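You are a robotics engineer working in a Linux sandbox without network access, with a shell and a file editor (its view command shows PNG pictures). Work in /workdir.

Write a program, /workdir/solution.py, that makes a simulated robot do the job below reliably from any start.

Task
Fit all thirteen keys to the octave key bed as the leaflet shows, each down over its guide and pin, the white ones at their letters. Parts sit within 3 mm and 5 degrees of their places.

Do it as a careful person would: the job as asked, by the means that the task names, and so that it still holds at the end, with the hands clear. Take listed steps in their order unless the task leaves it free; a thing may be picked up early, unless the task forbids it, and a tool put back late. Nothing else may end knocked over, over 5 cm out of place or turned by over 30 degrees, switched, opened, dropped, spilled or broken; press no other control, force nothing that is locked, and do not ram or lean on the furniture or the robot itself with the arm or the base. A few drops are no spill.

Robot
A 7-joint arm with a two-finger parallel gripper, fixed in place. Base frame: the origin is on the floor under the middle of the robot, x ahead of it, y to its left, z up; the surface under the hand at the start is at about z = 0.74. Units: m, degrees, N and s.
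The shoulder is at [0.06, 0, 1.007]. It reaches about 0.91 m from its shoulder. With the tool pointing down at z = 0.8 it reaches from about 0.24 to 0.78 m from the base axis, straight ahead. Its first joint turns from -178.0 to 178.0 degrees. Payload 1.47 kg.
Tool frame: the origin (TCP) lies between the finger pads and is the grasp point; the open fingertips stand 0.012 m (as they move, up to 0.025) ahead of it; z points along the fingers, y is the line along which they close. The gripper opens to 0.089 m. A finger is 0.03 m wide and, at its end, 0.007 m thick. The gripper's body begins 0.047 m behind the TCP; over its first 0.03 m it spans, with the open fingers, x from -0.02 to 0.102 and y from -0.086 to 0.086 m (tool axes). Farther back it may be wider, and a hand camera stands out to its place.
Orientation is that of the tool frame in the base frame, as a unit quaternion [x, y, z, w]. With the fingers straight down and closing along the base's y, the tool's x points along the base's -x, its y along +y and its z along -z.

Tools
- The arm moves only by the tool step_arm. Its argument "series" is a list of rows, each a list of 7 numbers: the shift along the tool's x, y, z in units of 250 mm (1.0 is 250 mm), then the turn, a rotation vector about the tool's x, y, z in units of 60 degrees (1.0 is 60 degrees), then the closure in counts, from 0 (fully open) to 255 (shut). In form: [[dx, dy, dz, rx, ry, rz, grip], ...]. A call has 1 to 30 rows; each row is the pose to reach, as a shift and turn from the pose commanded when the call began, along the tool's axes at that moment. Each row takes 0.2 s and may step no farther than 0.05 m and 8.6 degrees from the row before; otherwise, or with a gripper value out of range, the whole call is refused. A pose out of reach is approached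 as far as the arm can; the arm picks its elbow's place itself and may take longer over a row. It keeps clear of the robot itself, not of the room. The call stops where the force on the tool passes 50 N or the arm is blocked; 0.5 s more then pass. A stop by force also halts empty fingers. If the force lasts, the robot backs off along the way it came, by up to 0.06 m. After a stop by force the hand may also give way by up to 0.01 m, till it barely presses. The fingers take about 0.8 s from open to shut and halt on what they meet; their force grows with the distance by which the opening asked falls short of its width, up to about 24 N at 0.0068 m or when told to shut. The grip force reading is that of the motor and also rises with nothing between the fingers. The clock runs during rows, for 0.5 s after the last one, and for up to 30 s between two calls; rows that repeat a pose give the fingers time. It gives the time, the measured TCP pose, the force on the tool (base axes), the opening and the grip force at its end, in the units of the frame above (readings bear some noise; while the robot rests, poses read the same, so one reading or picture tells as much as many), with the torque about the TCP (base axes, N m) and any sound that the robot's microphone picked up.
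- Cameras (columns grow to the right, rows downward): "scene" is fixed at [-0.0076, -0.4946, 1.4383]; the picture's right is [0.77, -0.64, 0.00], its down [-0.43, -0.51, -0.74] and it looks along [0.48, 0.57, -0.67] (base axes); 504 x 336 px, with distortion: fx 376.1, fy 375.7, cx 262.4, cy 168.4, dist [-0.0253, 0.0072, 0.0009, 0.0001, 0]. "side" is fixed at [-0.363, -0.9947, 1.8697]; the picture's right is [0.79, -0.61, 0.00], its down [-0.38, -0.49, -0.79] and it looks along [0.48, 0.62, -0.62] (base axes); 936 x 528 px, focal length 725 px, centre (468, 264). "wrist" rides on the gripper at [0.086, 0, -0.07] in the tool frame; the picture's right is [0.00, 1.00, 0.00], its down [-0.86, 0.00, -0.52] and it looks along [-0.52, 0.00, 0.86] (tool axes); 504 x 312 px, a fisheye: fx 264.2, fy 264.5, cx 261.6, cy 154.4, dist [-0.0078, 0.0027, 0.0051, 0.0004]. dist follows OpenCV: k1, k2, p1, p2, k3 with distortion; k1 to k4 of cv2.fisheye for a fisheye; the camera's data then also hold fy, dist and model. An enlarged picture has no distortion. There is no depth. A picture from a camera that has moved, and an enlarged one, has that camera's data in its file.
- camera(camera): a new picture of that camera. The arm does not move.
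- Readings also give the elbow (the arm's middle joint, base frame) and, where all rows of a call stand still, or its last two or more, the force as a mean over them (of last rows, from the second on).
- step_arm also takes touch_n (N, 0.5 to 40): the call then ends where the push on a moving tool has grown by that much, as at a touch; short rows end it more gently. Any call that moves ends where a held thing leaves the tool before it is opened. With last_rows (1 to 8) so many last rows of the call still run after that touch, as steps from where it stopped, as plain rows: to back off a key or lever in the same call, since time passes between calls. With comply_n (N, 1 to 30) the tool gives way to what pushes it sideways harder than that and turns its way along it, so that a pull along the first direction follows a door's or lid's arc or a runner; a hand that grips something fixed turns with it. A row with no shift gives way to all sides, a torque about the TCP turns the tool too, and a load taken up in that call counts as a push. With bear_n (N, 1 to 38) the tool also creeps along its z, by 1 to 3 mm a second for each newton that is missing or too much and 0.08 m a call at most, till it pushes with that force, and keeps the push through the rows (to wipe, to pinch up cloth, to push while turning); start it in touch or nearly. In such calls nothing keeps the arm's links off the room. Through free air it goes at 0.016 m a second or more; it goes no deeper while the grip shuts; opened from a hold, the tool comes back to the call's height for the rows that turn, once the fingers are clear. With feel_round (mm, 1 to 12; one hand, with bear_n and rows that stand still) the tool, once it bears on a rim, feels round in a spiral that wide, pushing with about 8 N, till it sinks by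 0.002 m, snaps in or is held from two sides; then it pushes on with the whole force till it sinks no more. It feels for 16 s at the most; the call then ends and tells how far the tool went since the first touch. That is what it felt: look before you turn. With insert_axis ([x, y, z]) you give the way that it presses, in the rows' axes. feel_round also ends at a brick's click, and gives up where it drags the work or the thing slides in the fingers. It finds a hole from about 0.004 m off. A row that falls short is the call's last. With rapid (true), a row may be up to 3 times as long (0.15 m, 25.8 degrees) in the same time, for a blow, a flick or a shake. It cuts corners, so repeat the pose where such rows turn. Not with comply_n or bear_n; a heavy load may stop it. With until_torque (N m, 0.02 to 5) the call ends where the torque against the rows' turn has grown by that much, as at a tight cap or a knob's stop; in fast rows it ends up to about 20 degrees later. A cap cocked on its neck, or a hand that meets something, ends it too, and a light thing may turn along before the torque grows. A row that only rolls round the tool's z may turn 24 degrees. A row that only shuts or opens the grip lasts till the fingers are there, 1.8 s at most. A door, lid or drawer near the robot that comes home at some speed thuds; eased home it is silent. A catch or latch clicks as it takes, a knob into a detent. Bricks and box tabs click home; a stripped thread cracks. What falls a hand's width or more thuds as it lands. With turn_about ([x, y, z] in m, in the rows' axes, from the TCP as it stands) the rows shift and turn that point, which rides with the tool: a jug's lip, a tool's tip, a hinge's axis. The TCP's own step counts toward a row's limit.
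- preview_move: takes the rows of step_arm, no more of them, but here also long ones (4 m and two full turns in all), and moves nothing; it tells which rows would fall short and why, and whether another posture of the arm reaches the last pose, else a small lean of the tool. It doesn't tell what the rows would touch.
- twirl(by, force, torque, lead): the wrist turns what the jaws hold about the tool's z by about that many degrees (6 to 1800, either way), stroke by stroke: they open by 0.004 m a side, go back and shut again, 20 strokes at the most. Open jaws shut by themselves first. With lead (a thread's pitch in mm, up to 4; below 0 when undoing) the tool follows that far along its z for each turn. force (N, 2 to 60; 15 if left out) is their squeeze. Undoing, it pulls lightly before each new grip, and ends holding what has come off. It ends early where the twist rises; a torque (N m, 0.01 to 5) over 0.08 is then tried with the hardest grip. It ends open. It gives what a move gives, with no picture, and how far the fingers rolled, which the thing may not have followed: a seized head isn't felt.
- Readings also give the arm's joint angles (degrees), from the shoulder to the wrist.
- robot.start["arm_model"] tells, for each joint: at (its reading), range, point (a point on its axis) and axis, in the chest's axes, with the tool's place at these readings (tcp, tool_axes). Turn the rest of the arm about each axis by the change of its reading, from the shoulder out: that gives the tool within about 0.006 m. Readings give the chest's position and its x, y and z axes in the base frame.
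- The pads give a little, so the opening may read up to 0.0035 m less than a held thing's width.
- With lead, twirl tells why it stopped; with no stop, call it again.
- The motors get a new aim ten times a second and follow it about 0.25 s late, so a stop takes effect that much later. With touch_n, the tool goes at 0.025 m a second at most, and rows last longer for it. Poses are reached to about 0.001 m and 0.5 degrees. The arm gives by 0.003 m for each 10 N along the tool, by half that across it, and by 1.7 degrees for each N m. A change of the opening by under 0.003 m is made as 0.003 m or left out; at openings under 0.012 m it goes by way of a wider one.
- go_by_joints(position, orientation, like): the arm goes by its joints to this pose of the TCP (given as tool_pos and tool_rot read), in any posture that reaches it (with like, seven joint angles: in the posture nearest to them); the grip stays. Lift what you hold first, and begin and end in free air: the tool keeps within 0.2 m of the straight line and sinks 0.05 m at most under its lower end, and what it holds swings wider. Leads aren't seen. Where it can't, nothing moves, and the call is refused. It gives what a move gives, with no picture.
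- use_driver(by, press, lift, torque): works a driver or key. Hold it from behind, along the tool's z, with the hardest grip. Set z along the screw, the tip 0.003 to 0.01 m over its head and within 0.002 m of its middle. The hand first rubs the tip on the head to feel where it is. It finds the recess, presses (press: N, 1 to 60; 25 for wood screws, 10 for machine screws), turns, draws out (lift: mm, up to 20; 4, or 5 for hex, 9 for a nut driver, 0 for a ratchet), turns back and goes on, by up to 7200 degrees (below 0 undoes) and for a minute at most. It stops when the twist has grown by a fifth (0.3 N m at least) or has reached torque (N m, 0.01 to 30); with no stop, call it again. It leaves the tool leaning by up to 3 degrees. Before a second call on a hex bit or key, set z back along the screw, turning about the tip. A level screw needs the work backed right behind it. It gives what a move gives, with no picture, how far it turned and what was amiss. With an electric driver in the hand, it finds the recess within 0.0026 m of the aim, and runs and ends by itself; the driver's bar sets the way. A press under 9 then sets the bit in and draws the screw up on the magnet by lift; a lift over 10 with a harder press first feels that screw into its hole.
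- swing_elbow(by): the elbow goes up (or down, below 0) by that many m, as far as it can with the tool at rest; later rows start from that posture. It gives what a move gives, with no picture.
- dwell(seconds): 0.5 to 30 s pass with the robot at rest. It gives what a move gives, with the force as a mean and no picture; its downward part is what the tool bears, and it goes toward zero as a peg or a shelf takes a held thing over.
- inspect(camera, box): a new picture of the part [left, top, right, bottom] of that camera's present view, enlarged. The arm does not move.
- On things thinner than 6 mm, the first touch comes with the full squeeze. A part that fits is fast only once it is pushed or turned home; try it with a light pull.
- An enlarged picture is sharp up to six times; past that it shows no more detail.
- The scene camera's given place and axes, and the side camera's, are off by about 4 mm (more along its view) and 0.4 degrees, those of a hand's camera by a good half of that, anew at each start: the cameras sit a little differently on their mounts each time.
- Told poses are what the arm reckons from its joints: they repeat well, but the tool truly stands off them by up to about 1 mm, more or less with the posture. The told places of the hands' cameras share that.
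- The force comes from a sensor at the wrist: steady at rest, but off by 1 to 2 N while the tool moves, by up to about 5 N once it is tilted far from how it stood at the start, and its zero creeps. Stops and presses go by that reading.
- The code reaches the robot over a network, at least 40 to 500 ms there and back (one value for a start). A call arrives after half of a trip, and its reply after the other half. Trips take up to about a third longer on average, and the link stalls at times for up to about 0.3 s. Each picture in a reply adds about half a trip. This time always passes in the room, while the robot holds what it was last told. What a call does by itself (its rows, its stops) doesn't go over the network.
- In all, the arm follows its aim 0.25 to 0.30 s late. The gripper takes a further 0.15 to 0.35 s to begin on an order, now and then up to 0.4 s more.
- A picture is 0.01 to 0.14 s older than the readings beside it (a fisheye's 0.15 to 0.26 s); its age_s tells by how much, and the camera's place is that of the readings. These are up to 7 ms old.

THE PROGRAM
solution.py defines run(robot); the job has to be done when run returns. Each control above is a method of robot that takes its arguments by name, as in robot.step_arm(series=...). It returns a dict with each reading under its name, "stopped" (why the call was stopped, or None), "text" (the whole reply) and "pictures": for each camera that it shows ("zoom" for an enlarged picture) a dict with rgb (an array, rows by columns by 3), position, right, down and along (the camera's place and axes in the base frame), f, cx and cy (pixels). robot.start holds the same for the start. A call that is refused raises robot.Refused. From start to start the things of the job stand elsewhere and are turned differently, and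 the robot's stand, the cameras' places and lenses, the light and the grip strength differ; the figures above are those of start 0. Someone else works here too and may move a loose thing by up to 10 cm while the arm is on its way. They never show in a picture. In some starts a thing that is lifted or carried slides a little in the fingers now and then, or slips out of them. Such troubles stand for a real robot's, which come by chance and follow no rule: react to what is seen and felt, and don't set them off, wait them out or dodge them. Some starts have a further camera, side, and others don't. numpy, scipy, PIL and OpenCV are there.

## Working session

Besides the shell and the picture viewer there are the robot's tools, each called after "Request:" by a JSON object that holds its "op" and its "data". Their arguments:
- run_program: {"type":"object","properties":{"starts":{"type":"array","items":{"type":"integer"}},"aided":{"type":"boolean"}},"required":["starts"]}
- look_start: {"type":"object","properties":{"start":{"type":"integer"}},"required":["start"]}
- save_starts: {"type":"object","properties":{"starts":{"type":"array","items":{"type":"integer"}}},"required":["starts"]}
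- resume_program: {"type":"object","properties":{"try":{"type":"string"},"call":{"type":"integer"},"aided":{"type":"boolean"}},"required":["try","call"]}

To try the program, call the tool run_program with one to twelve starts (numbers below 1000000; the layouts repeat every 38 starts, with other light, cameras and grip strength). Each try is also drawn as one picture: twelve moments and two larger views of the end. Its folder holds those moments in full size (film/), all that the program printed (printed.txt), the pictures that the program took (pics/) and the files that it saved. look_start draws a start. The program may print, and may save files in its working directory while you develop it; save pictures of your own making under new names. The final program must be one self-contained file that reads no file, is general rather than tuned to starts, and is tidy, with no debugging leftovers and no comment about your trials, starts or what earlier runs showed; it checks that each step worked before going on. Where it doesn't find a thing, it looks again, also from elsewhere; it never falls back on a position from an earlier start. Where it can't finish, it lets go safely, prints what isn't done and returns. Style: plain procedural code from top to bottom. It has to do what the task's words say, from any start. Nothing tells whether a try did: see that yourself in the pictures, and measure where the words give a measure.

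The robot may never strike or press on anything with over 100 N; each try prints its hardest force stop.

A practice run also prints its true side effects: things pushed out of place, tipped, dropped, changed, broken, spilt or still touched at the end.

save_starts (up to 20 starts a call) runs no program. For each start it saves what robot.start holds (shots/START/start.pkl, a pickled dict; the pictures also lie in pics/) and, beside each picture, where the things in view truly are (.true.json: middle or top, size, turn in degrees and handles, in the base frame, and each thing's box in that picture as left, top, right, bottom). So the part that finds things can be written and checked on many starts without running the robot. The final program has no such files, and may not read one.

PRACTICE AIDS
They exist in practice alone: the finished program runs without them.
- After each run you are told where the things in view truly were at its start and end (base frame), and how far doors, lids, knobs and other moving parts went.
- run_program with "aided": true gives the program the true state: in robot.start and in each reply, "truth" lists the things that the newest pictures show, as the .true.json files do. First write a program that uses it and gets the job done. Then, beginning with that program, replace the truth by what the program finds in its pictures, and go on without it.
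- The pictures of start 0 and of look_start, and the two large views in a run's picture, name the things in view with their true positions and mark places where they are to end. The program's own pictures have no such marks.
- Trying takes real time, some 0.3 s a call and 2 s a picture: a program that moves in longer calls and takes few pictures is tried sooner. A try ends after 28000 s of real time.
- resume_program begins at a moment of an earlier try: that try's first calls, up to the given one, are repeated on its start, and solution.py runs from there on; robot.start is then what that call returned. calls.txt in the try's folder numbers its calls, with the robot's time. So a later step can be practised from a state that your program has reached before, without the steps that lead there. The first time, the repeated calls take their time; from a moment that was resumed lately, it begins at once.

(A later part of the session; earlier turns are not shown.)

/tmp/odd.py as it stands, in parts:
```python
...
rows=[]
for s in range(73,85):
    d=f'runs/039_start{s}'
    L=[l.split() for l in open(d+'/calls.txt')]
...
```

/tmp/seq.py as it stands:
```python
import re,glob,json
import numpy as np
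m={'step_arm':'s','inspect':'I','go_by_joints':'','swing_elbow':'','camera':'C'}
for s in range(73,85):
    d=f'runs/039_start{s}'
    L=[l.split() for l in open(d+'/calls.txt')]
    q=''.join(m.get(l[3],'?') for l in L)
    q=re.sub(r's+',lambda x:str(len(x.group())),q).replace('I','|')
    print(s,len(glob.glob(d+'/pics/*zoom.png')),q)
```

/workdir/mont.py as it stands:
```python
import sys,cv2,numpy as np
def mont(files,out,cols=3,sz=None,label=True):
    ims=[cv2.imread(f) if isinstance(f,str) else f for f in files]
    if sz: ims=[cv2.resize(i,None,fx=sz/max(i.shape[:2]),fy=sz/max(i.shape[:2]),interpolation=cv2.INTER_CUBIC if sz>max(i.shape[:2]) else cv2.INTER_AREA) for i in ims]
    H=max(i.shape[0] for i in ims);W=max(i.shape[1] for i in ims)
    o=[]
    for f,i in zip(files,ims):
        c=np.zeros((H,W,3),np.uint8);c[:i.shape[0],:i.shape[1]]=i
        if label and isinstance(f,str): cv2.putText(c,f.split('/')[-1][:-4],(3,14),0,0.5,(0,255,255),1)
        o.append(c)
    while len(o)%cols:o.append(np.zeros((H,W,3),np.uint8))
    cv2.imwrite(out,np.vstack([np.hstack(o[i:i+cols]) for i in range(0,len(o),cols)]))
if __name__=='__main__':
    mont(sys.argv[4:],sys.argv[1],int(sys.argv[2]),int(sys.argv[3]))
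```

Request:
{"op": "run_program", "data": {"starts": [85,86,87,88,89,90,91,92,93,94,95,96]}}

```text
start 85: the program ran to its end; ended at 931 s after 459 calls; force stops 0; side effects: none; picture: runs/040_start85/film.png
truly, at the start (base frame, m): octave key bed middle [0.377, 0.47, 0.762], turned 134.0 degrees; low c note key middle [0.38, 0.247, 0.75], turned -36.0 degrees; d note key middle [0.16, 0.519, 0.75], turned -39.0 degrees; e note key middle [0.533, 0.41, 0.75], turned -56.0 degrees; f note key middle [0.542, 0.211, 0.75], turned -43.0 degrees; g note key middle [0.295, 0.654, 0.75], turned -48.0 degrees; a note key middle [0.648, 0.374, 0.75], turned -62.0 degrees; b note key middle [0.105, 0.607, 0.75], turned 132.0 degrees; high c note key middle [0.215, 0.802, 0.75], turned -71.0 degrees; sharp key middle [0.268, 0.749, 0.755], turned -51.0 degrees; sharp key middle [0.165, 0.592, 0.755], turned -47.0 degrees; sharp key middle [0.571, 0.38, 0.755], turned -43.0 degrees; sharp key middle [0.672, 0.288, 0.755], turned 122.0 degrees; sharp key middle [0.418, 0.196, 0.755], turned -60.0 degrees
truly, at the end (base frame, m): octave key bed middle [0.377, 0.47, 0.762], turned 134.0 degrees; low c note key middle [0.444, 0.42, 0.77], turned 134.0 degrees; d note key middle [0.428, 0.437, 0.77], turned 134.0 degrees; e note key middle [0.412, 0.454, 0.77], turned 134.0 degrees; f note key middle [0.396, 0.471, 0.77], turned 134.0 degrees; g note key middle [0.379, 0.488, 0.77], turned 134.0 degrees; a note key middle [0.363, 0.505, 0.77], turned 134.0 degrees; b note key middle [0.347, 0.522, 0.77], turned 134.0 degrees; high c note key middle [0.331, 0.539, 0.77], turned 133.0 degrees; sharp key middle [0.334, 0.499, 0.775],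 turned 133.0 degrees; sharp key middle [0.4, 0.43, 0.775], turned 134.0 degrees; sharp key middle [0.372, 0.46, 0.775], turned 133.0 degrees; sharp key middle [0.353, 0.479, 0.775], turned 133.0 degrees; sharp key middle [0.42, 0.409, 0.775], turned 134.0 degrees; key module leaflet middle [0.577, 0.688, 0.873], turned -45.0 degrees
truly, parts that move: notebook cover turns from 0 (shut) to 178 (open) degrees: -0 at the start, -0 to -0 on the way, -0 at the end

start 86: the program ran to its end; ended at 602 s after 421 calls; force stops 0; side effects: none; picture: runs/040_start86/film.png
truly, at the start (base frame, m): octave key bed middle [0.465, 0.028, 0.762], turned -87.0 degrees; low c note key middle [0.322, -0.13, 0.75], turned -82.0 degrees; d note key middle [0.344, 0.195, 0.75], turned -77.0 degrees; e note key middle [0.492, -0.137, 0.75], turned -92.0 degrees; f note key middle [0.332, -0.277, 0.75], turned -30.0 degrees; g note key middle [0.556, 0.208, 0.75], turned -86.0 degrees; a note key middle [0.517, -0.23, 0.75], turned -83.0 degrees; b note key middle [0.316, 0.318, 0.75], turned 65.0 degrees; high c note key middle [0.555, 0.319, 0.75], turned -112.0 degrees; sharp key middle [0.565, 0.249, 0.755], turned -89.0 degrees; sharp key middle [0.361, 0.246, 0.755], turned -93.0 degrees; sharp key middle [0.5, -0.178, 0.755], turned -94.0 degrees; sharp key middle [0.66, -0.201, 0.755], turned -111.0 degrees; sharp key middle [0.352, -0.18, 0.755], turned -86.0 degrees; key module leaflet middle [0.765, 0.076, 0.873], turned -96.0 degrees
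truly, at the end (base frame, m): octave key bed middle [0.465, 0.028, 0.762], turned -87.0 degrees; low c note key middle [0.448, 0.11, 0.77], turned -87.0 degrees; d note key middle [0.449, 0.086, 0.77], turned -87.0 degrees; e note key middle [0.45, 0.063, 0.77], turned -87.0 degrees; f note key middle [0.451, 0.039, 0.77], turned -87.0 degrees; g note key middle [0.452, 0.015, 0.77], turned -87.0 degrees; a note key middle [0.453, -0.009, 0.77], turned -87.0 degrees; b note key middle [0.455, -0.032, 0.77], turned -87.0 degrees; high c note key middle [0.456, -0.056, 0.77], turned -87.0 degrees; sharp key middle [0.472, 0.101, 0.775], turned -87.0 degrees; sharp key middle [0.479, -0.022, 0.775], turned -87.0 degrees; sharp key middle [0.478, 0.005, 0.775], turned -87.0 degrees; sharp key middle [0.474, 0.073, 0.775], turned -87.0 degrees; sharp key middle [0.477, 0.032, 0.775], turned -87.0 degrees; key module leaflet middle [0.765, 0.076, 0.873], turned -96.0 degrees
truly, parts that move: notebook cover turns from 0 (shut) to 178 (open) degrees: -0 at the start, -0 to -0 on the way, -0 at the end

start 87: the program ran to its end; ended at 644 s after 421 calls; force stops 0; side effects: none; picture: runs/040_start87/film.png
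truly, at the start (base frame, m): octave key bed middle [0.42, -0.07, 0.762], turned -86.0 degrees; low c note key middle [0.295, -0.232, 0.75], turned -77.0 degrees; d note key middle [0.314, 0.099, 0.75], turned -98.0 degrees; e note key middle [0.553, -0.244, 0.75], turned -88.0 degrees; f note key middle [0.301, -0.371, 0.75], turned 89.0 degrees; g note key middle [0.559, 0.105, 0.75], turned -93.0 degrees; a note key middle [0.522, -0.33, 0.75], turned -87.0 degrees; b note key middle [0.305, 0.205, 0.75], turned -140.0 degrees; high c note key middle [0.591, 0.251, 0.75], turned -155.0 degrees; sharp key middle [0.531, 0.145, 0.755], turned -92.0 degrees; sharp key middle [0.412, 0.229, 0.755], turned -38.0 degrees; sharp key middle [0.489, -0.288, 0.755], turned -88.0 degrees; sharp key middle [0.535, -0.419, 0.755], turned -5.0 degrees; sharp key middle [0.336, -0.315, 0.755], turned -69.0 degrees
truly, at the end (base frame, m): octave key bed middle [0.42, -0.07, 0.762], turned -86.0 degrees; low c note key middle [0.4, 0.012, 0.77], turned -86.0 degrees; d note key middle [0.402, -0.012, 0.77], turned -86.0 degrees; e note key middle [0.403, -0.035, 0.77], turned -86.0 degrees; f note key middle [0.405, -0.059, 0.77], turned -86.0 degrees; g note key middle [0.407, -0.083, 0.77], turned -86.0 degrees; a note key middle [0.408, -0.106, 0.77], turned -86.0 degrees; b note key middle [0.41, -0.13, 0.77], turned -86.0 degrees; high c note key middle [0.412, -0.153, 0.77], turned -86.0 degrees; sharp key middle [0.434, -0.12, 0.775], turned -86.0 degrees; sharp key middle [0.426, 0.004, 0.775], turned -86.0 degrees; sharp key middle [0.428, -0.024, 0.775], turned -85.0 degrees; sharp key middle [0.431, -0.065, 0.775], turned -86.0 degrees; sharp key middle [0.432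, -0.093, 0.775], turned -86.0 degrees; key module leaflet middle [0.767, -0.043, 0.873], turned -88.0 degrees
truly, parts that move: notebook cover turns from 0 (shut) to 178 (open) degrees: -0 at the start, -0 to -0 on the way, -0 at the end

start 88: the program ran to its end; ended at 856 s after 465 calls; force stops 0; side effects: none; picture: runs/040_start88/film.png
truly, at the start (base frame, m): octave key bed middle [0.352, 0.456, 0.762], turned 132.0 degrees; low c note key middle [0.358, 0.231, 0.75], turned 129.0 degrees; d note key middle [0.129, 0.481, 0.75], turned -62.0 degrees; e note key middle [0.522, 0.405, 0.75], turned -47.0 degrees; f note key middle [0.433, 0.166, 0.75], turned 132.0 degrees; g note key middle [0.273, 0.609, 0.75], turned 132.0 degrees; a note key middle [0.605, 0.338, 0.75], turned -43.0 degrees; b note key middle [0.02, 0.597, 0.75], turned 150.0 degrees; high c note key middle [0.181, 0.749, 0.75], turned 68.0 degrees; sharp key middle [0.252, 0.661, 0.755], turned -48.0 degrees; sharp key middle [0.056, 0.497, 0.755], turned -36.0 degrees; sharp key middle [0.619, 0.408, 0.755], turned 134.0 degrees; sharp key middle [0.691, 0.32, 0.755], turned 108.0 degrees; sharp key middle [0.295, 0.254, 0.755], turned -29.0 degrees
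truly, at the end (base frame, m): octave key bed middle [0.352, 0.456, 0.762], turned 132.0 degrees; low c note key middle [0.418, 0.405, 0.77], turned 132.0 degrees; d note key middle [0.402, 0.422, 0.77], turned 132.0 degrees; e note key middle [0.386, 0.44, 0.77], turned 133.0 degrees; f note key middle [0.37, 0.457, 0.77], turned 132.0 degrees; g note key middle [0.354, 0.474, 0.77], turned 132.0 degrees; a note key middle [0.338, 0.492, 0.77], turned 132.0 degrees; b note key middle [0.322, 0.509, 0.77], turned 132.0 degrees; high c note key middle [0.307, 0.526, 0.77], turned 132.0 degrees; sharp key middle [0.374, 0.415, 0.775], turned 132.0 degrees; sharp key middle [0.346, 0.446, 0.775], turned 132.0 degrees; sharp key middle [0.328, 0.466, 0.775], turned 132.0 degrees; sharp key middle [0.31, 0.486, 0.775], turned 132.0 degrees; sharp key middle [0.393, 0.395, 0.775], turned 132.0 degrees; key module leaflet middle [0.547, 0.687, 0.873], turned -42.0 degrees
truly, parts that move: notebook cover turns from 0 (shut) to 178 (open) degrees: -0 at the start, -0 to -0 on the way, -0 at the end

start 89: the program ran to its end; ended at 755 s after 439 calls; force stops 0; side effects: none; picture: runs/040_start89/film.png
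truly, at the start (base frame, m): octave key bed middle [0.517, -0.032, 0.762], turned -92.0 degrees; low c note key middle [0.389, -0.184, 0.75], turned -87.0 degrees; d note key middle [0.374, 0.124, 0.75], turned -84.0 degrees; e note key middle [0.563, -0.182, 0.75], turned -91.0 degrees; f note key middle [0.4, -0.308, 0.75], turned -89.0 degrees; g note key middle [0.567, 0.134, 0.75], turned -90.0 degrees; a note key middle [0.567, -0.289, 0.75], turned -68.0 degrees; b note key middle [0.383, 0.317, 0.75], turned -96.0 degrees; high c note key middle [0.601, 0.257, 0.75], turned -87.0 degrees; sharp key middle [0.482, 0.183, 0.755], turned -90.0 degrees; sharp key middle [0.38, 0.221, 0.755], turned 160.0 degrees; sharp key middle [0.569, -0.227, 0.755], turned 92.0 degrees; sharp key middle [0.719, -0.289, 0.755], turned 77.0 degrees; sharp key middle [0.381, -0.245, 0.755], turned 57.0 degrees; key module leaflet middle [0.83, -0.032, 0.873], turned -94.0 degrees
truly, at the end (base frame, m): octave key bed middle [0.517, -0.032, 0.762], turned -92.0 degrees; low c note key middle [0.506, 0.051, 0.77], turned -92.0 degrees; d note key middle [0.505, 0.027, 0.77], turned -92.0 degrees; e note key middle [0.504, 0.004, 0.77], turned -92.0 degrees; f note key middle [0.504, -0.02, 0.77], turned -92.0 degrees; g note key middle [0.503, -0.043, 0.77], turned -92.0 degrees; a note key middle [0.502, -0.066, 0.77], turned -92.0 degrees; b note key middle [0.501, -0.09, 0.77], turned -92.0 degrees; high c note key middle [0.5, -0.114, 0.77], turned -92.0 degrees; sharp key middle [0.53, 0.012, 0.775], turned -92.0 degrees; sharp key middle [0.53, 0.041, 0.775], turned -92.0 degrees; sharp key middle [0.528, -0.029, 0.775], turned -92.0 degrees; sharp key middle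 [0.527, -0.082, 0.775], turned -92.0 degrees; sharp key middle [0.527, -0.056, 0.775], turned -92.0 degrees; key module leaflet middle [0.83, -0.032, 0.873], turned -94.0 degrees
truly, parts that move: notebook cover turns from 0 (shut) to 178 (open) degrees: -0 at the start, -0 to -0 on the way, -0 at the end

start 90: the program ran to its end; ended at 640 s after 400 calls; force stops 0; side effects: none; picture: runs/040_start90/film.png
truly, at the start (base frame, m): octave key bed middle [0.307, 0.518, 0.762], turned -43.0 degrees; low c note key middle [0.362, 0.334, 0.75], turned -38.0 degrees; d note key middle [0.112, 0.539, 0.75], turned -39.0 degrees; e note key middle [0.492, 0.471, 0.75], turned -35.0 degrees; f note key middle [0.435, 0.193, 0.75], turned -68.0 degrees; g note key middle [0.268, 0.686, 0.75], turned -40.0 degrees; a note key middle [0.552, 0.315, 0.75], turned -28.0 degrees; b note key middle [-0.013, 0.584, 0.75], turned -138.0 degrees; high c note key middle [0.109, 0.694, 0.75], turned 44.0 degrees; sharp key middle [0.261, 0.787, 0.755], turned -69.0 degrees; sharp key middle [0.072, 0.614, 0.755], turned -41.0 degrees; sharp key middle [0.549, 0.424, 0.755], turned -66.0 degrees; sharp key middle [0.607, 0.279, 0.755], turned -39.0 degrees; sharp key middle [0.421, 0.286, 0.755], turned -51.0 degrees
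truly, at the end (base frame, m): octave key bed middle [0.307, 0.518, 0.762], turned -43.0 degrees; low c note key middle [0.237, 0.565, 0.77], turned -43.0 degrees; d note key middle [0.254, 0.549, 0.77], turned -43.0 degrees; e note key middle [0.271, 0.533, 0.77], turned -43.0 degrees; f note key middle [0.289, 0.517, 0.77], turned -44.0 degrees; g note key middle [0.306, 0.5, 0.77], turned -44.0 degrees; a note key middle [0.323, 0.484, 0.77], turned -43.0 degrees; b note key middle [0.34, 0.468, 0.77], turned -44.0 degrees; high c note key middle [0.357, 0.452, 0.77], turned -44.0 degrees; sharp key middle [0.352, 0.492, 0.775], turned -43.0 degrees; sharp key middle [0.332, 0.511, 0.775], turned -43.0 degrees; sharp key middle [0.261, 0.576, 0.775], turned -43.0 degrees; sharp key middle [0.311, 0.529, 0.775], turned -43.0 degrees; sharp key middle [0.282, 0.557, 0.775], turned -43.0 degrees; key module leaflet middle [0.569, 0.676, 0.873], turned -48.0 degrees
truly, parts that move: notebook cover turns from 0 (shut) to 178 (open) degrees: -0 at the start, -0 to -0 on the way, -0 at the end

start 91: the program ran to its end; ended at 619 s after 403 calls; force stops 0; side effects: none; picture: runs/040_start91/film.png
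truly, at the start (base frame, m): octave key bed middle [0.536, 0.127, 0.762], turned -84.0 degrees; low c note key middle [0.352, 0.134, 0.75], turned 7.0 degrees; d note key middle [0.369, 0.295, 0.75], turned -105.0 degrees; e note key middle [0.582, -0.046, 0.75], turned -84.0 degrees; f note key middle [0.413, -0.213, 0.75], turned -94.0 degrees; g note key middle [0.575, 0.31, 0.75], turned -91.0 degrees; a note key middle [0.6, -0.128, 0.75], turned -93.0 degrees; b note key middle [0.458, 0.456, 0.75], turned -114.0 degrees; high c note key middle [0.737, 0.369, 0.75], turned -59.0 degrees; sharp key middle [0.501, 0.373, 0.755], turned -82.0 degrees; sharp key middle [0.372, 0.37, 0.755], turned -100.0 degrees; sharp key middle [0.596, -0.09, 0.755], turned -91.0 degrees; sharp key middle [0.592, -0.208, 0.755], turned 33.0 degrees; sharp key middle [0.383, -0.086, 0.755], turned -114.0 degrees; key module leaflet middle [0.81, 0.058, 0.873], turned -84.0 degrees
truly, at the end (base frame, m): octave key bed middle [0.536, 0.127, 0.762], turned -84.0 degrees; low c note key middle [0.514, 0.208, 0.77], turned -84.0 degrees; d note key middle [0.516, 0.184, 0.77], turned -84.0 degrees; e note key middle [0.519, 0.161, 0.77], turned -84.0 degrees; f note key middle [0.521, 0.137, 0.77], turned -84.0 degrees; g note key middle [0.524, 0.114, 0.77], turned -84.0 degrees; a note key middle [0.526, 0.091, 0.77], turned -84.0 degrees; b note key middle [0.529, 0.067, 0.77], turned -84.0 degrees; high c note key middle [0.531, 0.043, 0.77], turned -84.0 degrees; sharp key middle [0.549, 0.105, 0.775], turned -84.0 degrees; sharp key middle [0.547, 0.132, 0.775], turned -84.0 degrees; sharp key middle [0.553, 0.078, 0.775], turned -84.0 degrees; sharp key middle [0.54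, 0.201, 0.775], turned -84.0 degrees; sharp key middle [0.543, 0.173, 0.775], turned -84.0 degrees; key module leaflet middle [0.81, 0.058, 0.873], turned -84.0 degrees
truly, parts that move: notebook cover turns from 0 (shut) to 178 (open) degrees: -0 at the start, -0 to -0 on the way, -0 at the end

start 92: the program ran to its end; ended at 759 s after 429 calls; force stops 0; side effects: none; picture: runs/040_start92/film.png
truly, at the start (base frame, m): octave key bed middle [0.493, 0.034, 0.762], turned -1.0 degrees; low c note key middle [0.25, -0.003, 0.75], turned 167.0 degrees; d note key middle [0.337, 0.189, 0.75], turned -80.0 degrees; e note key middle [0.537, -0.118, 0.75], turned -90.0 degrees; f note key middle [0.319, -0.272, 0.75], turned -117.0 degrees; g note key middle [0.51, 0.214, 0.75], turned -88.0 degrees; a note key middle [0.516, -0.233, 0.75], turned -87.0 degrees; b note key middle [0.319, 0.333, 0.75], turned 119.0 degrees; high c note key middle [0.486, 0.311, 0.75], turned -83.0 degrees; sharp key middle [0.542, 0.261, 0.755], turned -85.0 degrees; sharp key middle [0.296, 0.244, 0.755], turned -82.0 degrees; sharp key middle [0.483, -0.182, 0.755], turned -97.0 degrees; sharp key middle [0.558, -0.317, 0.755], turned -160.0 degrees; sharp key middle [0.286, -0.14, 0.755], turned 132.0 degrees
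truly, at the end (base frame, m): octave key bed middle [0.493, 0.034, 0.762], turned -1.0 degrees; low c note key middle [0.41, 0.023, 0.77], turned -2.0 degrees; d note key middle [0.434, 0.022, 0.77], turned -1.0 degrees; e note key middle [0.457, 0.021, 0.77], turned -2.0 degrees; f note key middle [0.481, 0.021, 0.77], turned -2.0 degrees; g note key middle [0.505, 0.02, 0.77], turned -2.0 degrees; a note key middle [0.528, 0.02, 0.77], turned -1.0 degrees; b note key middle [0.552, 0.019, 0.77], turned -1.0 degrees; high c note key middle [0.575, 0.018, 0.77], turned -2.0 degrees; sharp key middle [0.42, 0.047, 0.775], turned -2.0 degrees; sharp key middle [0.517, 0.045, 0.775], turned -2.0 degrees; sharp key middle [0.49, 0.046, 0.775], turned -2.0 degrees; sharp key middle [0.544, 0.045, 0.775], turned -2.0 degrees; sharp key middle [0.449, 0.046, 0.775], turned -1.0 degrees; key module leaflet middle [0.763, 0.024, 0.873], turned -101.0 degrees
truly, parts that move: notebook cover turns from 0 (shut) to 178 (open) degrees: -0 at the start, -0 to -0 on the way, -0 at the end

start 93: the program ran to its end; ended at 751 s after 441 calls; force stops 0; side effects: none; picture: runs/040_start93/film.png
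truly, at the start (base frame, m): octave key bed middle [0.375, 0.469, 0.762], turned 134.0 degrees; low c note key middle [0.324, 0.231, 0.75], turned -45.0 degrees; d note key middle [0.151, 0.403, 0.75], turned -44.0 degrees; e note key middle [0.522, 0.391, 0.75], turned -41.0 degrees; f note key middle [0.498, 0.152, 0.75], turned -47.0 degrees; g note key middle [0.287, 0.605, 0.75], turned -60.0 degrees; a note key middle [0.567, 0.292, 0.75], turned -52.0 degrees; b note key middle [0.083, 0.58, 0.75], turned -47.0 degrees; high c note key middle [0.221, 0.78, 0.75], turned -14.0 degrees; sharp key middle [0.216, 0.641, 0.755], turned -47.0 degrees; sharp key middle [0.114, 0.484, 0.755], turned -18.0 degrees; sharp key middle [0.504, 0.294, 0.755], turned -48.0 degrees; sharp key middle [0.613, 0.212, 0.755], turned -40.0 degrees; sharp key middle [0.334, 0.188, 0.755], turned 130.0 degrees
truly, at the end (base frame, m): octave key bed middle [0.375, 0.469, 0.762], turned 134.0 degrees; low c note key middle [0.443, 0.419, 0.77], turned 134.0 degrees; d note key middle [0.426, 0.437, 0.77], turned 134.0 degrees; e note key middle [0.41, 0.453, 0.77], turned 134.0 degrees; f note key middle [0.393, 0.47, 0.77], turned 134.0 degrees; g note key middle [0.377, 0.487, 0.77], turned 134.0 degrees; a note key middle [0.36, 0.504, 0.77], turned 134.0 degrees; b note key middle [0.344, 0.521, 0.77], turned 134.0 degrees; high c note key middle [0.327, 0.538, 0.77], turned 134.0 degrees; sharp key middle [0.37, 0.458, 0.775], turned 134.0 degrees; sharp key middle [0.332, 0.497, 0.775], turned 134.0 degrees; sharp key middle [0.351, 0.478, 0.775], turned 134.0 degrees; sharp key middle [0.418, 0.408, 0.775], turned 134.0 degrees; sharp key middle [0.398, 0.429, 0.775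], turned 134.0 degrees; key module leaflet middle [0.63, 0.589, 0.873], turned -49.0 degrees
truly, parts that move: notebook cover turns from 0 (shut) to 178 (open) degrees: -0 at the start, -0 to -0 on the way, -0 at the end

start 94: the program ran to its end; ended at 728 s after 420 calls; force stops 0; side effects: none; picture: runs/040_start94/film.png
truly, at the start (base frame, m): octave key bed middle [0.547, -0.008, 0.762], turned 7.0 degrees; low c note key middle [0.331, -0.025, 0.75], turned -152.0 degrees; d note key middle [0.348, 0.157, 0.75], turned -87.0 degrees; e note key middle [0.532, -0.161, 0.75], turned -93.0 degrees; f note key middle [0.34, -0.3, 0.75], turned 111.0 degrees; g note key middle [0.602, 0.167, 0.75], turned -88.0 degrees; a note key middle [0.553, -0.304, 0.75], turned -80.0 degrees; b note key middle [0.452, 0.335, 0.75], turned -76.0 degrees; high c note key middle [0.667, 0.274, 0.75], turned 82.0 degrees; sharp key middle [0.568, 0.212, 0.755], turned -82.0 degrees; sharp key middle [0.407, 0.226, 0.755], turned 47.0 degrees; sharp key middle [0.51, -0.218, 0.755], turned 72.0 degrees; sharp key middle [0.524, -0.371, 0.755], turned -112.0 degrees; sharp key middle [0.372, -0.182, 0.755], turned -108.0 degrees
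truly, at the end (base frame, m): octave key bed middle [0.547, -0.008, 0.762], turned 7.0 degrees; low c note key middle [0.467, -0.032, 0.77], turned 7.0 degrees; d note key middle [0.49, -0.029, 0.77], turned 7.0 degrees; e note key middle [0.514, -0.026, 0.77], turned 7.0 degrees; f note key middle [0.537, -0.023, 0.77], turned 6.0 degrees; g note key middle [0.56, -0.02, 0.77], turned 7.0 degrees; a note key middle [0.583, -0.018, 0.77], turned 7.0 degrees; b note key middle [0.607, -0.015, 0.77], turned 7.0 degrees; high c note key middle [0.631, -0.012, 0.77], turned 7.0 degrees; sharp key middle [0.569, 0.006, 0.775], turned 7.0 degrees; sharp key middle [0.542, 0.002, 0.775], turned 7.0 degrees; sharp key middle [0.473, -0.006, 0.775], turned 7.0 degrees; sharp key middle [0.596, 0.009, 0.775], turned 7.0 degrees; sharp key middle [0.501, -0.002, 0.775], turned 7.0 degrees; key module leaflet middle [0.82, -0.009, 0.873], turned -98.0 degrees
truly, parts that move: notebook cover turns from 0 (shut) to 178 (open) degrees: -0 at the start, -0 to -0 on the way, -0 at the end

start 95: the program ran to its end; ended at 690 s after 438 calls; force stops 0; side effects: none; picture: runs/040_start95/film.png
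truly, at the start (base frame, m): octave key bed middle [0.49, 0.078, 0.762], turned -95.0 degrees; low c note key middle [0.415, -0.078, 0.75], turned -99.0 degrees; d note key middle [0.354, 0.252, 0.75], turned -82.0 degrees; e note key middle [0.661, -0.07, 0.75], turned 1.0 degrees; f note key middle [0.384, -0.188, 0.75], turned 81.0 degrees; g note key middle [0.549, 0.235, 0.75], turned -91.0 degrees; a note key middle [0.604, -0.178, 0.75], turned -88.0 degrees; b note key middle [0.341, 0.41, 0.75], turned -46.0 degrees; high c note key middle [0.502, 0.415, 0.75], turned 135.0 degrees; sharp key middle [0.569, 0.279, 0.755], turned 82.0 degrees; sharp key middle [0.366, 0.304, 0.755], turned -82.0 degrees; sharp key middle [0.577, -0.118, 0.755], turned -91.0 degrees; sharp key middle [0.703, -0.258, 0.755], turned 81.0 degrees; sharp key middle [0.456, -0.139, 0.755], turned -85.0 degrees
truly, at the end (base frame, m): octave key bed middle [0.49, 0.078, 0.762], turned -95.0 degrees; low c note key middle [0.484, 0.162, 0.77], turned -95.0 degrees; d note key middle [0.481, 0.138, 0.77], turned -95.0 degrees; e note key middle [0.479, 0.115, 0.77], turned -95.0 degrees; f note key middle [0.478, 0.091, 0.77], turned -95.0 degrees; g note key middle [0.475, 0.068, 0.77], turned -95.0 degrees; a note key middle [0.474, 0.044, 0.77], turned -95.0 degrees; b note key middle [0.471, 0.021, 0.77], turned -95.0 degrees; high c note key middle [0.47, -0.002, 0.77], turned -95.0 degrees; sharp key middle [0.507, 0.15, 0.775], turned -94.0 degrees; sharp key middle [0.5, 0.054, 0.775], turned -95.0 degrees; sharp key middle [0.501, 0.081, 0.775], turned -95.0 degrees; sharp key middle [0.498, 0.027, 0.775], turned -95.0 degrees; sharp key middle [0.505, 0.122, 0.775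], turned -95.0 degrees; key module leaflet middle [0.824, 0.004, 0.873], turned -98.0 degrees
truly, parts that move: notebook cover turns from 0 (shut) to 178 (open) degrees: -0 at the start, -0 to -0 on the way, -0 at the end

start 96: the program ran to its end; ended at 1012 s after 545 calls; force stops 0; side effects: none; picture: runs/040_start96/film.png
truly, at the start (base frame, m): octave key bed middle [0.472, -0.056, 0.762], turned -85.0 degrees; low c note key middle [0.306, -0.087, 0.75], turned 174.0 degrees; d note key middle [0.321, 0.099, 0.75], turned -84.0 degrees; e note key middle [0.529, -0.222, 0.75], turned -104.0 degrees; f note key middle [0.349, -0.387, 0.75], turned -40.0 degrees; g note key middle [0.508, 0.115, 0.75], turned -94.0 degrees; a note key middle [0.594, -0.357, 0.75], turned -89.0 degrees; b note key middle [0.301, 0.258, 0.75], turned -21.0 degrees; high c note key middle [0.424, 0.241, 0.75], turned 134.0 degrees; sharp key middle [0.58, 0.178, 0.755], turned -91.0 degrees; sharp key middle [0.359, 0.151, 0.755], turned -86.0 degrees; sharp key middle [0.553, -0.297, 0.755], turned -72.0 degrees; sharp key middle [0.597, -0.401, 0.755], turned -100.0 degrees; sharp key middle [0.431, -0.298, 0.755], turned -93.0 degrees; key module leaflet middle [0.741, -0.073, 0.873], turned -84.0 degrees
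truly, at the end (base frame, m): octave key bed middle [0.472, -0.056, 0.762], turned -85.0 degrees; low c note key middle [0.45, 0.024, 0.77], turned -85.0 degrees; d note key middle [0.452, 0.001, 0.77], turned -84.0 degrees; e note key middle [0.454, -0.023, 0.77], turned -84.0 degrees; f note key middle [0.457, -0.046, 0.77], turned -85.0 degrees; g note key middle [0.459, -0.069, 0.77], turned -85.0 degrees; a note key middle [0.461, -0.093, 0.77], turned -85.0 degrees; b note key middle [0.463, -0.116, 0.77], turned -84.0 degrees; high c note key middle [0.466, -0.14, 0.77], turned -84.0 degrees; sharp key middle [0.478, -0.011, 0.775], turned -84.0 degrees; sharp key middle [0.487, -0.106, 0.775], turned -85.0 degrees; sharp key middle [0.482, -0.052, 0.775], turned -85.0 degrees; sharp key middle [0.476, 0.018, 0.775], turned -85.0 degrees; sharp key middle [0.485, -0.078, 0.775], turned -84.0 degrees; key module leaflet middle [0.741, -0.073, 0.873], turned -84.0 degrees
truly, parts that move: notebook cover turns from 0 (shut) to 178 (open) degrees: -0 at the start, -0 to -0 on the way, -0 at the end
```

```bash
cd /workdir; cat runs/040_start*/printed.txt; sed -i 's/range(73,85)/range(85,97)/; s/039_start/040_start/' /tmp/odd.py /tmp/seq.py; rm tmp/odd*.png; python3 - < /tmp/seq.py; python3 - < /tmp/odd.py; python3 mont.py tmp/end040.png 4 380 $(for s in 85 86 87 88 89 90 91 92 93 94 95 96; do ls runs/040_start$s/pics/*_zoom.png | tail -1; done); ls tmp/odd*
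```

```text
85 87 2|1C1C1|1|1|1|1|1|1|1|1|2|1|2|8|1|12|2|2|8|1|10|2|2|8|1|11|2|2|6|6|8|1|10|2|2|6|5|7|1|10|2|2|8|1|7|1|10|2|2|8|1|10|2|2|8|1|10|2|2|8|1|10|2|2|8|1|10|2|2|8|1|10|2|1|7|1|12|2|2|6|5|7|1|11|2|2|1|
86 79 3|1C2C1|2|1|1|1|1|1|2|1|2|1|2|7|1|10|2|1|7|1|11|2|1|7|1|11|2|1|7|1|10|2|1|7|1|12|2|1|7|1|10|2|1|7|1|10|2|1|7|1|15|2|2|8|1|11|2|1|7|1|10|2|1|7|1|11|2|1|8|1|16|2|1|7|1|11|2|1|2|
87 81 3|1C2C1|2|1|1|1|1|1|1|1|2|2|2|7|1|11|2|1|7|1|12|2|1|7|1|10|2|1|7|1|10|2|1|7|1|11|2|1|8|1|10|2|1|7|1|10|2|1|7|1|10|2|2|8|1|10|2|1|7|1|10|2|1|7|1|10|2|2|8|1|11|2|1|6|5|7|1|14|2|1|2|
88 90 2|1C1C1|1|1|1|1|1|1|1|1|2|1|1|1|1|1|2|1|7|1|11|2|2|8|1|10|2|2|8|1|12|2|2|6|6|7|1|11|2|2|6|6|7|1|10|2|1|7|1|10|2|2|8|1|10|2|2|8|1|11|2|3|9|1|11|2|1|7|1|10|2|2|8|1|10|2|1|7|1|13|2|1|6|5|8|1|10|2|2|1|
89 88 3|1C1C1|1|1|1|1|1|1|1|1|2|1|1|7|1|10|2|1|7|1|12|2|2|8|1|11|2|2|8|1|10|2|1|6|6|7|1|10|2|1|8|1|8|1|10|2|1|7|1|10|2|1|7|1|10|2|1|7|1|10|2|1|7|1|10|2|1|7|1|10|2|2|8|1|10|2|1|8|1|1|1|1|7|1|10|2|1|2|
90 85 2|1C1C1|1|1|1|1|1|1|1|1|1|1|1|1|1|1|1|7|1|10|2|1|7|1|10|2|1|7|1|11|2|1|7|1|11|2|1|7|5|7|1|10|2|1|7|1|10|2|1|7|1|10|2|1|7|1|10|2|1|7|1|10|2|1|7|1|10|2|1|7|1|10|2|1|7|1|11|2|1|7|1|10|2|1|1|
91 82 2|1C1C1|1|1|1|1|1|1|1|1|2|1|1|3|7|1|10|2|1|7|1|10|2|1|7|1|11|2|1|7|1|10|2|1|7|1|11|2|1|7|1|10|2|1|7|1|10|2|1|7|1|11|2|2|8|1|10|2|1|7|1|10|2|1|7|1|11|2|1|6|5|7|1|10|2|1|7|1|10|2|1|2|
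92 82 3|2C1C1|2|1|1|1|1|1|2|1|2|1|1|1|7|1|12|2|2|8|1|11|2|1|7|1|11|2|1|7|1|10|2|1|7|1|13|2|2|8|1|10|2|1|7|1|11|2|1|7|1|10|2|1|7|1|12|2|1|8|1|7|1|10|2|1|7|1|10|2|2|8|1|13|2|1|7|1|10|2|1|2|
93 81 2|1C1C1|1|1|1|1|1|1|1|1|2|1|2|8|1|17|2|1|7|1|21|2|2|8|1|10|2|2|8|1|10|2|1|7|1|13|2|2|8|1|12|2|2|8|1|10|2|2|8|1|10|2|2|8|1|10|2|2|8|1|10|2|2|8|1|13|2|2|8|1|10|2|1|6|5|8|1|11|2|2|1|
94 83 3|1C1C1|1|1|1|1|1|1|1|1|2|1|3|2|8|1|14|2|1|7|1|10|2|1|7|1|5|7|1|13|2|1|7|1|10|2|1|7|1|12|2|1|7|1|10|2|1|7|1|10|2|1|7|1|10|2|2|8|1|10|2|1|7|1|10|2|1|7|1|10|2|2|7|1|10|2|1|7|1|10|2|1|2|
95 83 4|2C1C1|2|1|1|1|1|1|2|2|2|1|2|8|1|10|2|1|7|1|10|2|1|7|1|12|2|1|7|1|11|2|2|7|5|7|1|11|2|1|7|1|10|2|1|7|1|10|2|1|7|1|10|2|2|8|1|10|2|1|7|1|10|2|1|7|1|13|2|1|8|1|10|2|1|6|5|7|1|12|2|1|2|
96 104 3|2C1C1|2|1|1|1|1|1|1|1|2|2|4|1|7|1|14|2|1|7|1|11|2|1|7|1|12|2|1|7|1|11|2|1|8|3|2|2|2|8|6|6|1|5|1|6|5|7|1|2|5|8|1|11|2|1|7|1|10|2|1|8|1|7|1|10|2|1|7|1|10|2|2|8|1|10|2|1|7|1|10|2|1|7|1|10|2|2|8|1|10|2|2|8|1|1|1|1|8|1|10|2|1|2|
85 13 [5, 5, 7, 7, 7, 5, 5, 5, 5, 5, 5, 7] first 15
   key 3 [('154', 2, '258.7'), ('162', 6, '274.4'), ('170', 6, '292.1'), ('181', 8, '315.0')]
   key 4 [('203', 2, '353.6'), ('211', 6, '367.1'), ('217', 5, '379.5'), ('226', 7, '397.5')]
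   key 5 [('247', 2, '433.4'), ('256', 8, '450.9'), ('259', 1, '455.1'), ('267', 7, '473.0')]
   key 12 [('467', 2, '843.3'), ('475', 6, '859.4'), ('481', 5, '872.7'), ('489', 7, '889.0')]
86 13 [5, 5, 5, 5, 5, 5, 5, 5, 5, 5, 5, 5] first 15
87 13 [5, 5, 5, 5, 5, 5, 5, 5, 5, 5, 5, 7] first 15
   key 12 [('422', 1, '573.8'), ('429', 6, '586.0'), ('436', 5, '596.0'), ('444', 7, '608.2')]
88 13 [5, 5, 7, 7, 5, 5, 5, 5, 5, 5, 5, 7] first 20
   key 3 [('167', 2, '264.1'), ('175', 6, '277.7'), ('184', 6, '295.8'), ('193', 7, '310.7')]
   key 4 [('216', 2, '347.7'), ('224', 6, '360.5'), ('233', 6, '378.8'), ('241', 7, '393.5')]
   key 12 [('473', 1, '775.3'), ('480', 6, '790.4'), ('487', 5, '801.4'), ('496', 8, '820.0')]
89 13 [5, 5, 5, 7, 7, 5, 5, 5, 5, 5, 5, 10] first 15
   key 4 [('186', 1, '281.1'), ('194', 6, '296.2'), ('202', 6, '313.0'), ('211', 7, '326.2')]
   key 5 [('230', 1, '354.3'), ('240', 8, '370.4'), ('244', 1, '376.5'), ('254', 8, '394.2')]
   key 12 [('441', 1, '671.5'), ('450', 8, '686.3'), ('452', 1, '689.2'), ('454', 1, '692.1'), ('456', 1, '694.8'), ('458', 1, '705.9'), ('467', 7, '719.7')]
90 13 [5, 5, 5, 7, 5, 5, 5, 5, 5, 5, 5, 5] first 19
   key 4 [('179', 1, '251.7'), ('189', 7, '270.9'), ('196', 5, '282.2'), ('204', 7, '296.5')]
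91 13 [5, 5, 5, 5, 5, 5, 5, 5, 5, 5, 7, 5] first 16
   key 11 [('378', 1, '516.6'), ('386', 6, '528.3'), ('392', 5, '538.3'), ('401', 7, '550.7')]
92 13 [5, 5, 5, 5, 5, 5, 5, 5, 7, 5, 5, 5] first 16
   key 9 [('349', 1, '544.8'), ('358', 8, '560.7'), ('360', 1, '564.3'), ('369', 7, '578.8')]
93 13 [5, 5, 5, 5, 5, 5, 5, 5, 5, 5, 5, 7] first 15
   key 12 [('445', 1, '675.1'), ('452', 6, '686.9'), ('459', 5, '697.4'), ('468', 8, '715.1')]
94 13 [5, 8, 5, 5, 5, 5, 5, 5, 5, 5, 5, 5] first 16
   key 2 [('130', 1, '201.9'), ('139', 7, '215.1'), ('141', 1, '218.3'), ('148', 5, '229.3'), ('157', 7, '241.9')]
95 13 [5, 5, 5, 7, 5, 5, 5, 5, 5, 5, 5, 7] first 15
   key 4 [('188', 2, '255.9'), ('198', 7, '275.4'), ('206', 5, '287.1'), ('214', 7, '299.3')]
   key 12 [('440', 1, '617.1'), ('447', 6, '630.4'), ('454', 5, '640.5'), ('462', 7, '653.0')]
96 13 [5, 5, 5, 22, 5, 7, 5, 5, 5, 5, 5, 10] first 16
   key 4 [('202', 1, '308.6'), ('214', 8, '327.4'), ('219', 3, '336.2'), ('224', 2, '342.3'), ('228', 2, '348.6'), ('232', 2, '366.9'), ('243', 8, '392.5'), ('251', 6, '415.5'), ('259', 6, '433.4'), ('262', 1, '442.3'), ('269', 5, '454.4'), ('271', 1, '457.2'), ('279', 6, '474.5'), ('285', 5, '486.5'), ('294', 7, '500.4'), ('296', 1, '503.0'), ('299', 2, '511.5'), ('305', 5, '523.0'), ('315', 8, '541.5')]
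   key 6 [('362', 1, '616.8'), ('372', 8, '632.3'), ('375', 1, '638.0'), ('384', 7, '651.8')]
   key 12 [('547', 2, '911.4'), ('556', 8, '930.2'), ('558', 1, '933.3'), ('561', 1, '938.5'), ('564', 1, '941.3'), ('567', 1, '957.3'), ('576', 8, '974.7')]
21
tmp/odd0.png
tmp/odd1.png
tmp/odd2.png
tmp/odd3.png
tmp/odd4.png
```

View /workdir/tmp/end040.png

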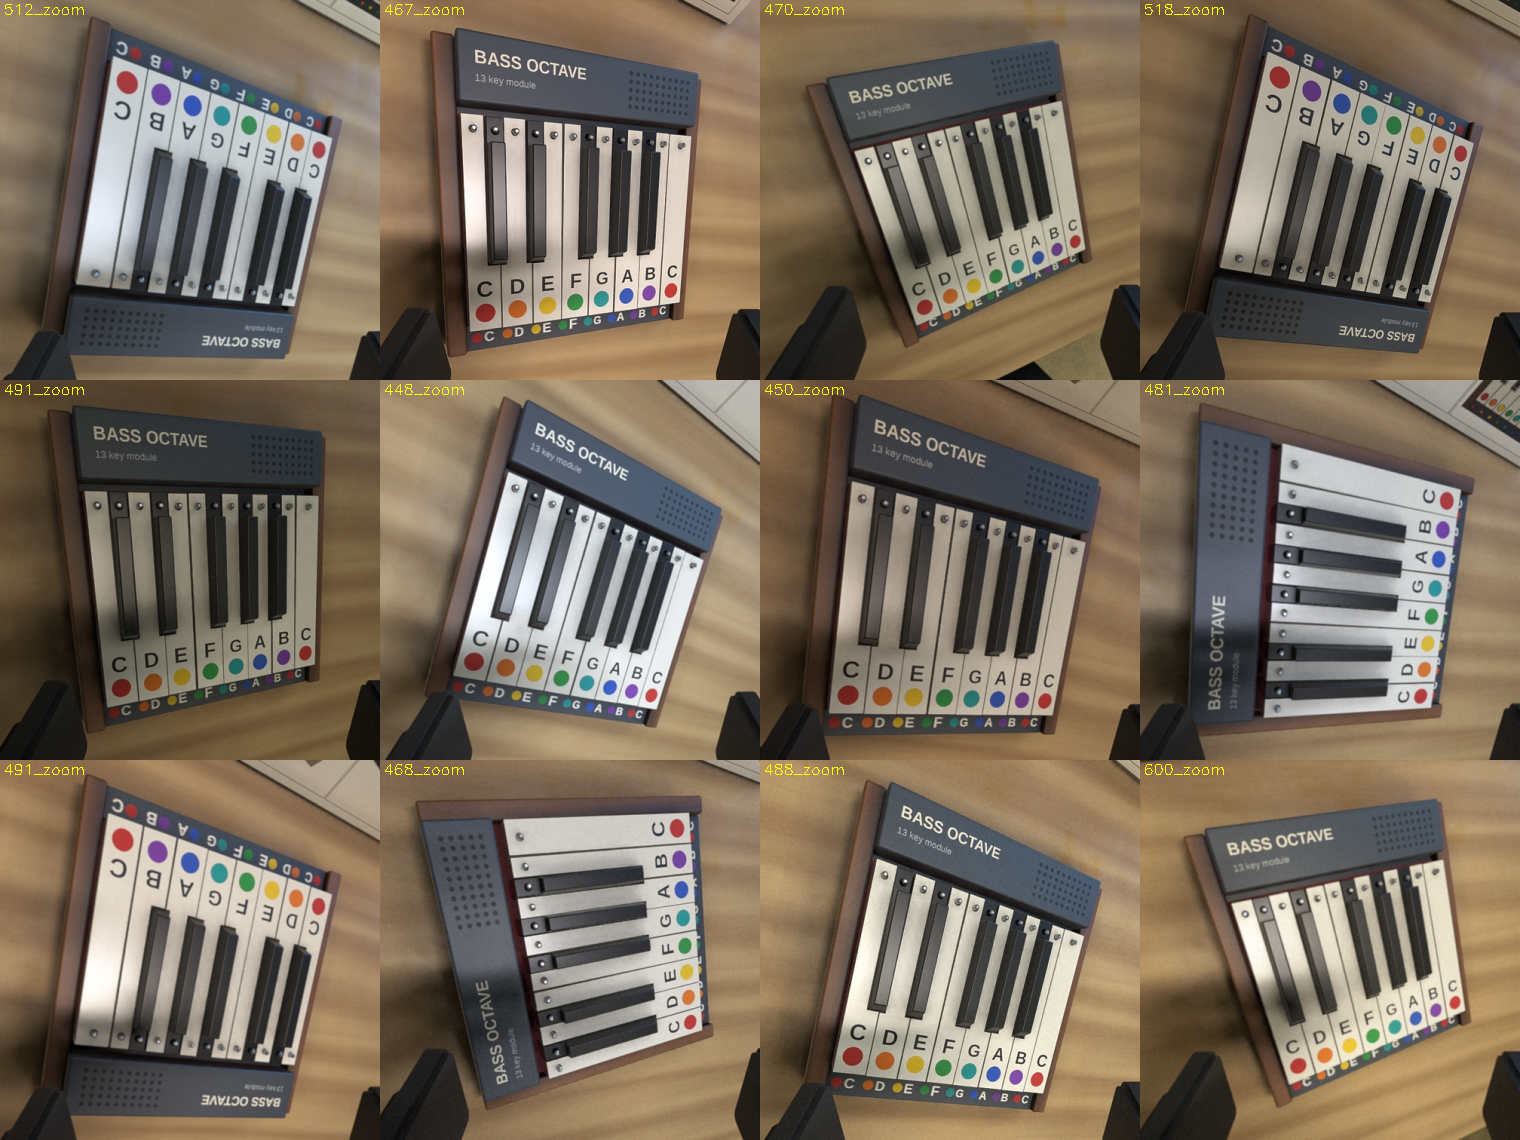

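```bash
cd /workdir && P=runs/040_start; python3 mont.py tmp/r96.png 7 220 $(for n in 202 214 219 224 228 232 243 251 259 262 269 271 279 285 294 296 299 305 315 362 372 375 547 556 558 561 564 567; do echo ${P}96/pics/${n}_zoom.png; done); python3 mont.py tmp/r89.png 7 220 $(for n in 441 450 452 454 456 458 467 230 240 244; do echo ${P}89/pics/${n}_zoom.png; done) $(for n in 130 139 141 148 157; do echo ${P}94/pics/${n}_zoom.png; done) $(for n in 247 256 259; do echo ${P}85/pics/${n}_zoom.png; done) $(for n in 349 358 360; do echo ${P}92/pics/${n}_zoom.png; done)
```

```text
(no output)
```

View /workdir/tmp/r96.png

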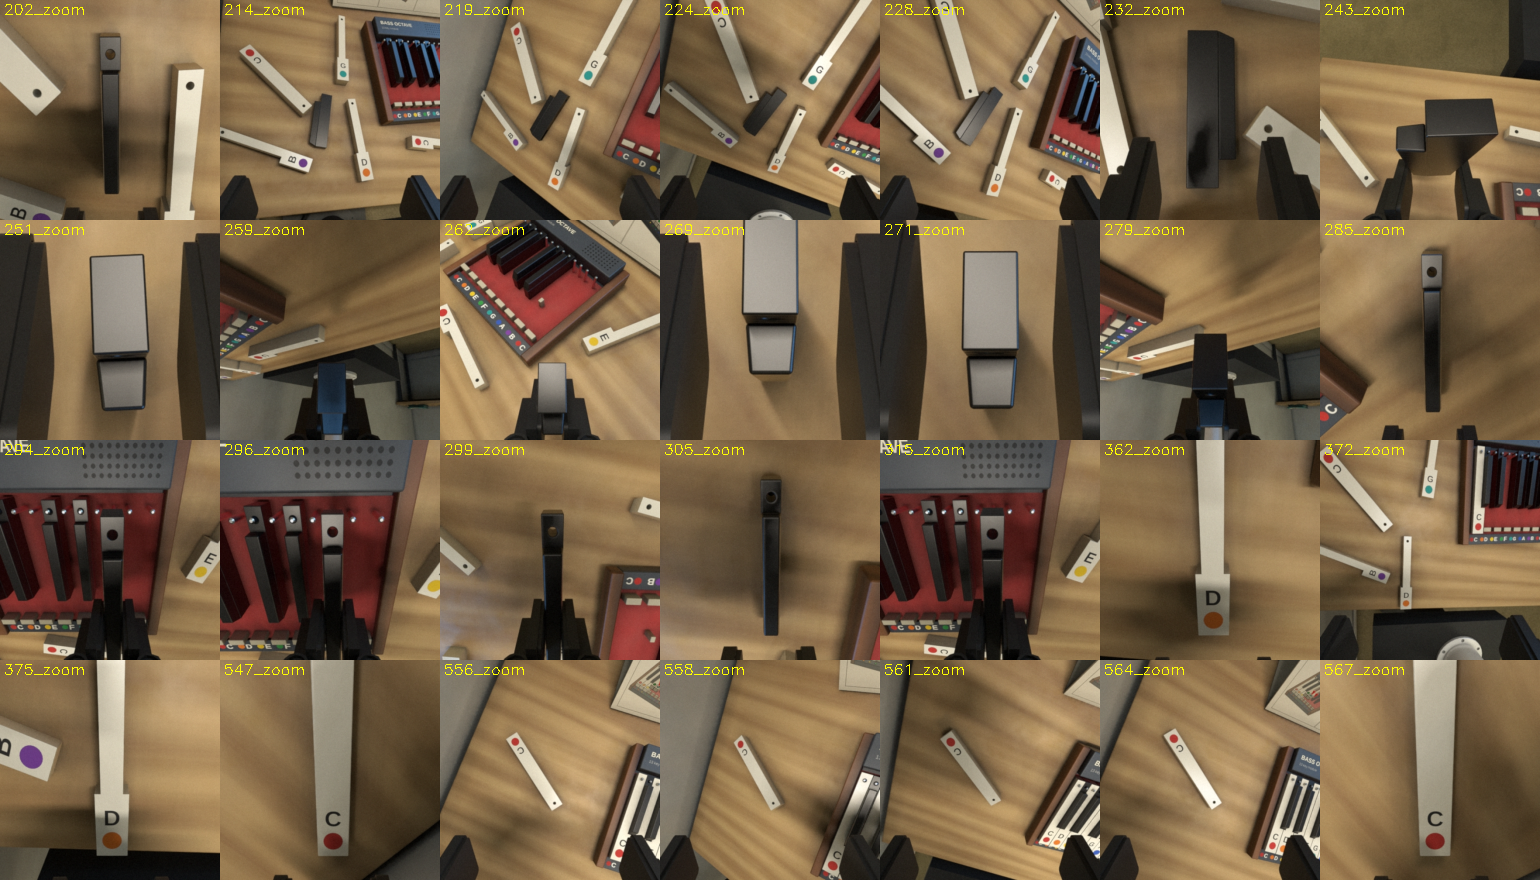

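View /workdir/tmp/r89.png

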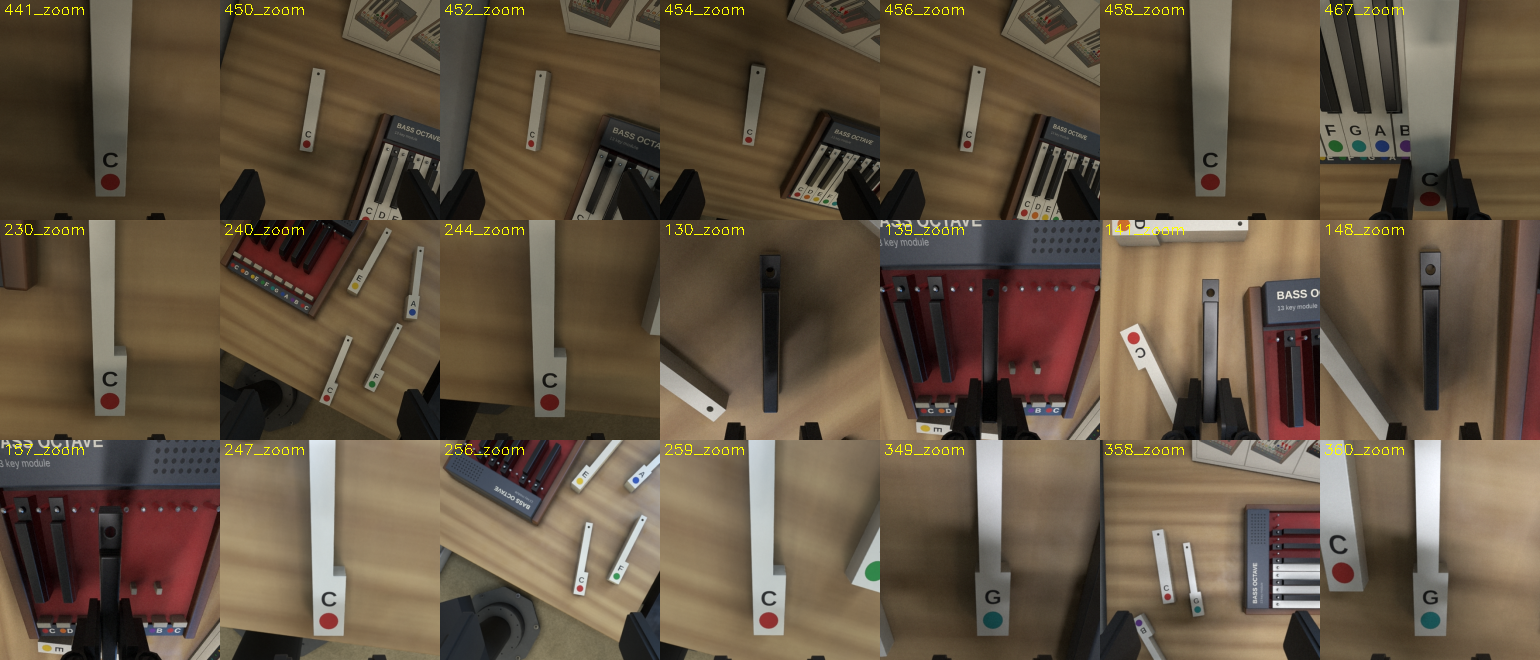

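```bash
cd /workdir && cmp solution.py runs/040_start96/solution.py && cmp solution.py runs/039_start73/solution.py && echo identical; head -22 solution.py; grep -nE '#' solution.py | grep -v -- '-----' | head -20; grep -nE 'open\(|pickle|imwrite|imread|truth' solution.py
```

```text
identical
"""Fit thirteen keys to the octave key bed, in the order of its leaflet.

Lengths are in mm and angles in degrees; poses are 4 x 4 matrices. Bed and key frames have
x to the player's right, y from the front to the pins and z up from the underside.
"""
import contextlib
import functools
import itertools

import cv2
import numpy as np
from numpy.linalg import inv, norm
from scipy.optimize import least_squares
from scipy.spatial import ConvexHull
from scipy.spatial.transform import Rotation

# ---------------------------------------------------------------- measures

PITCH = 165 / 7
WHITE_X = [(i - 3.5) * PITCH for i in range(8)]
SHARP_X = [-73.07, -44.79, -3.37, 23.57, 50.51]
WHITE_NAMES = ["low C", "D", "E", "F", "G", "A", "B", "high C"]
```

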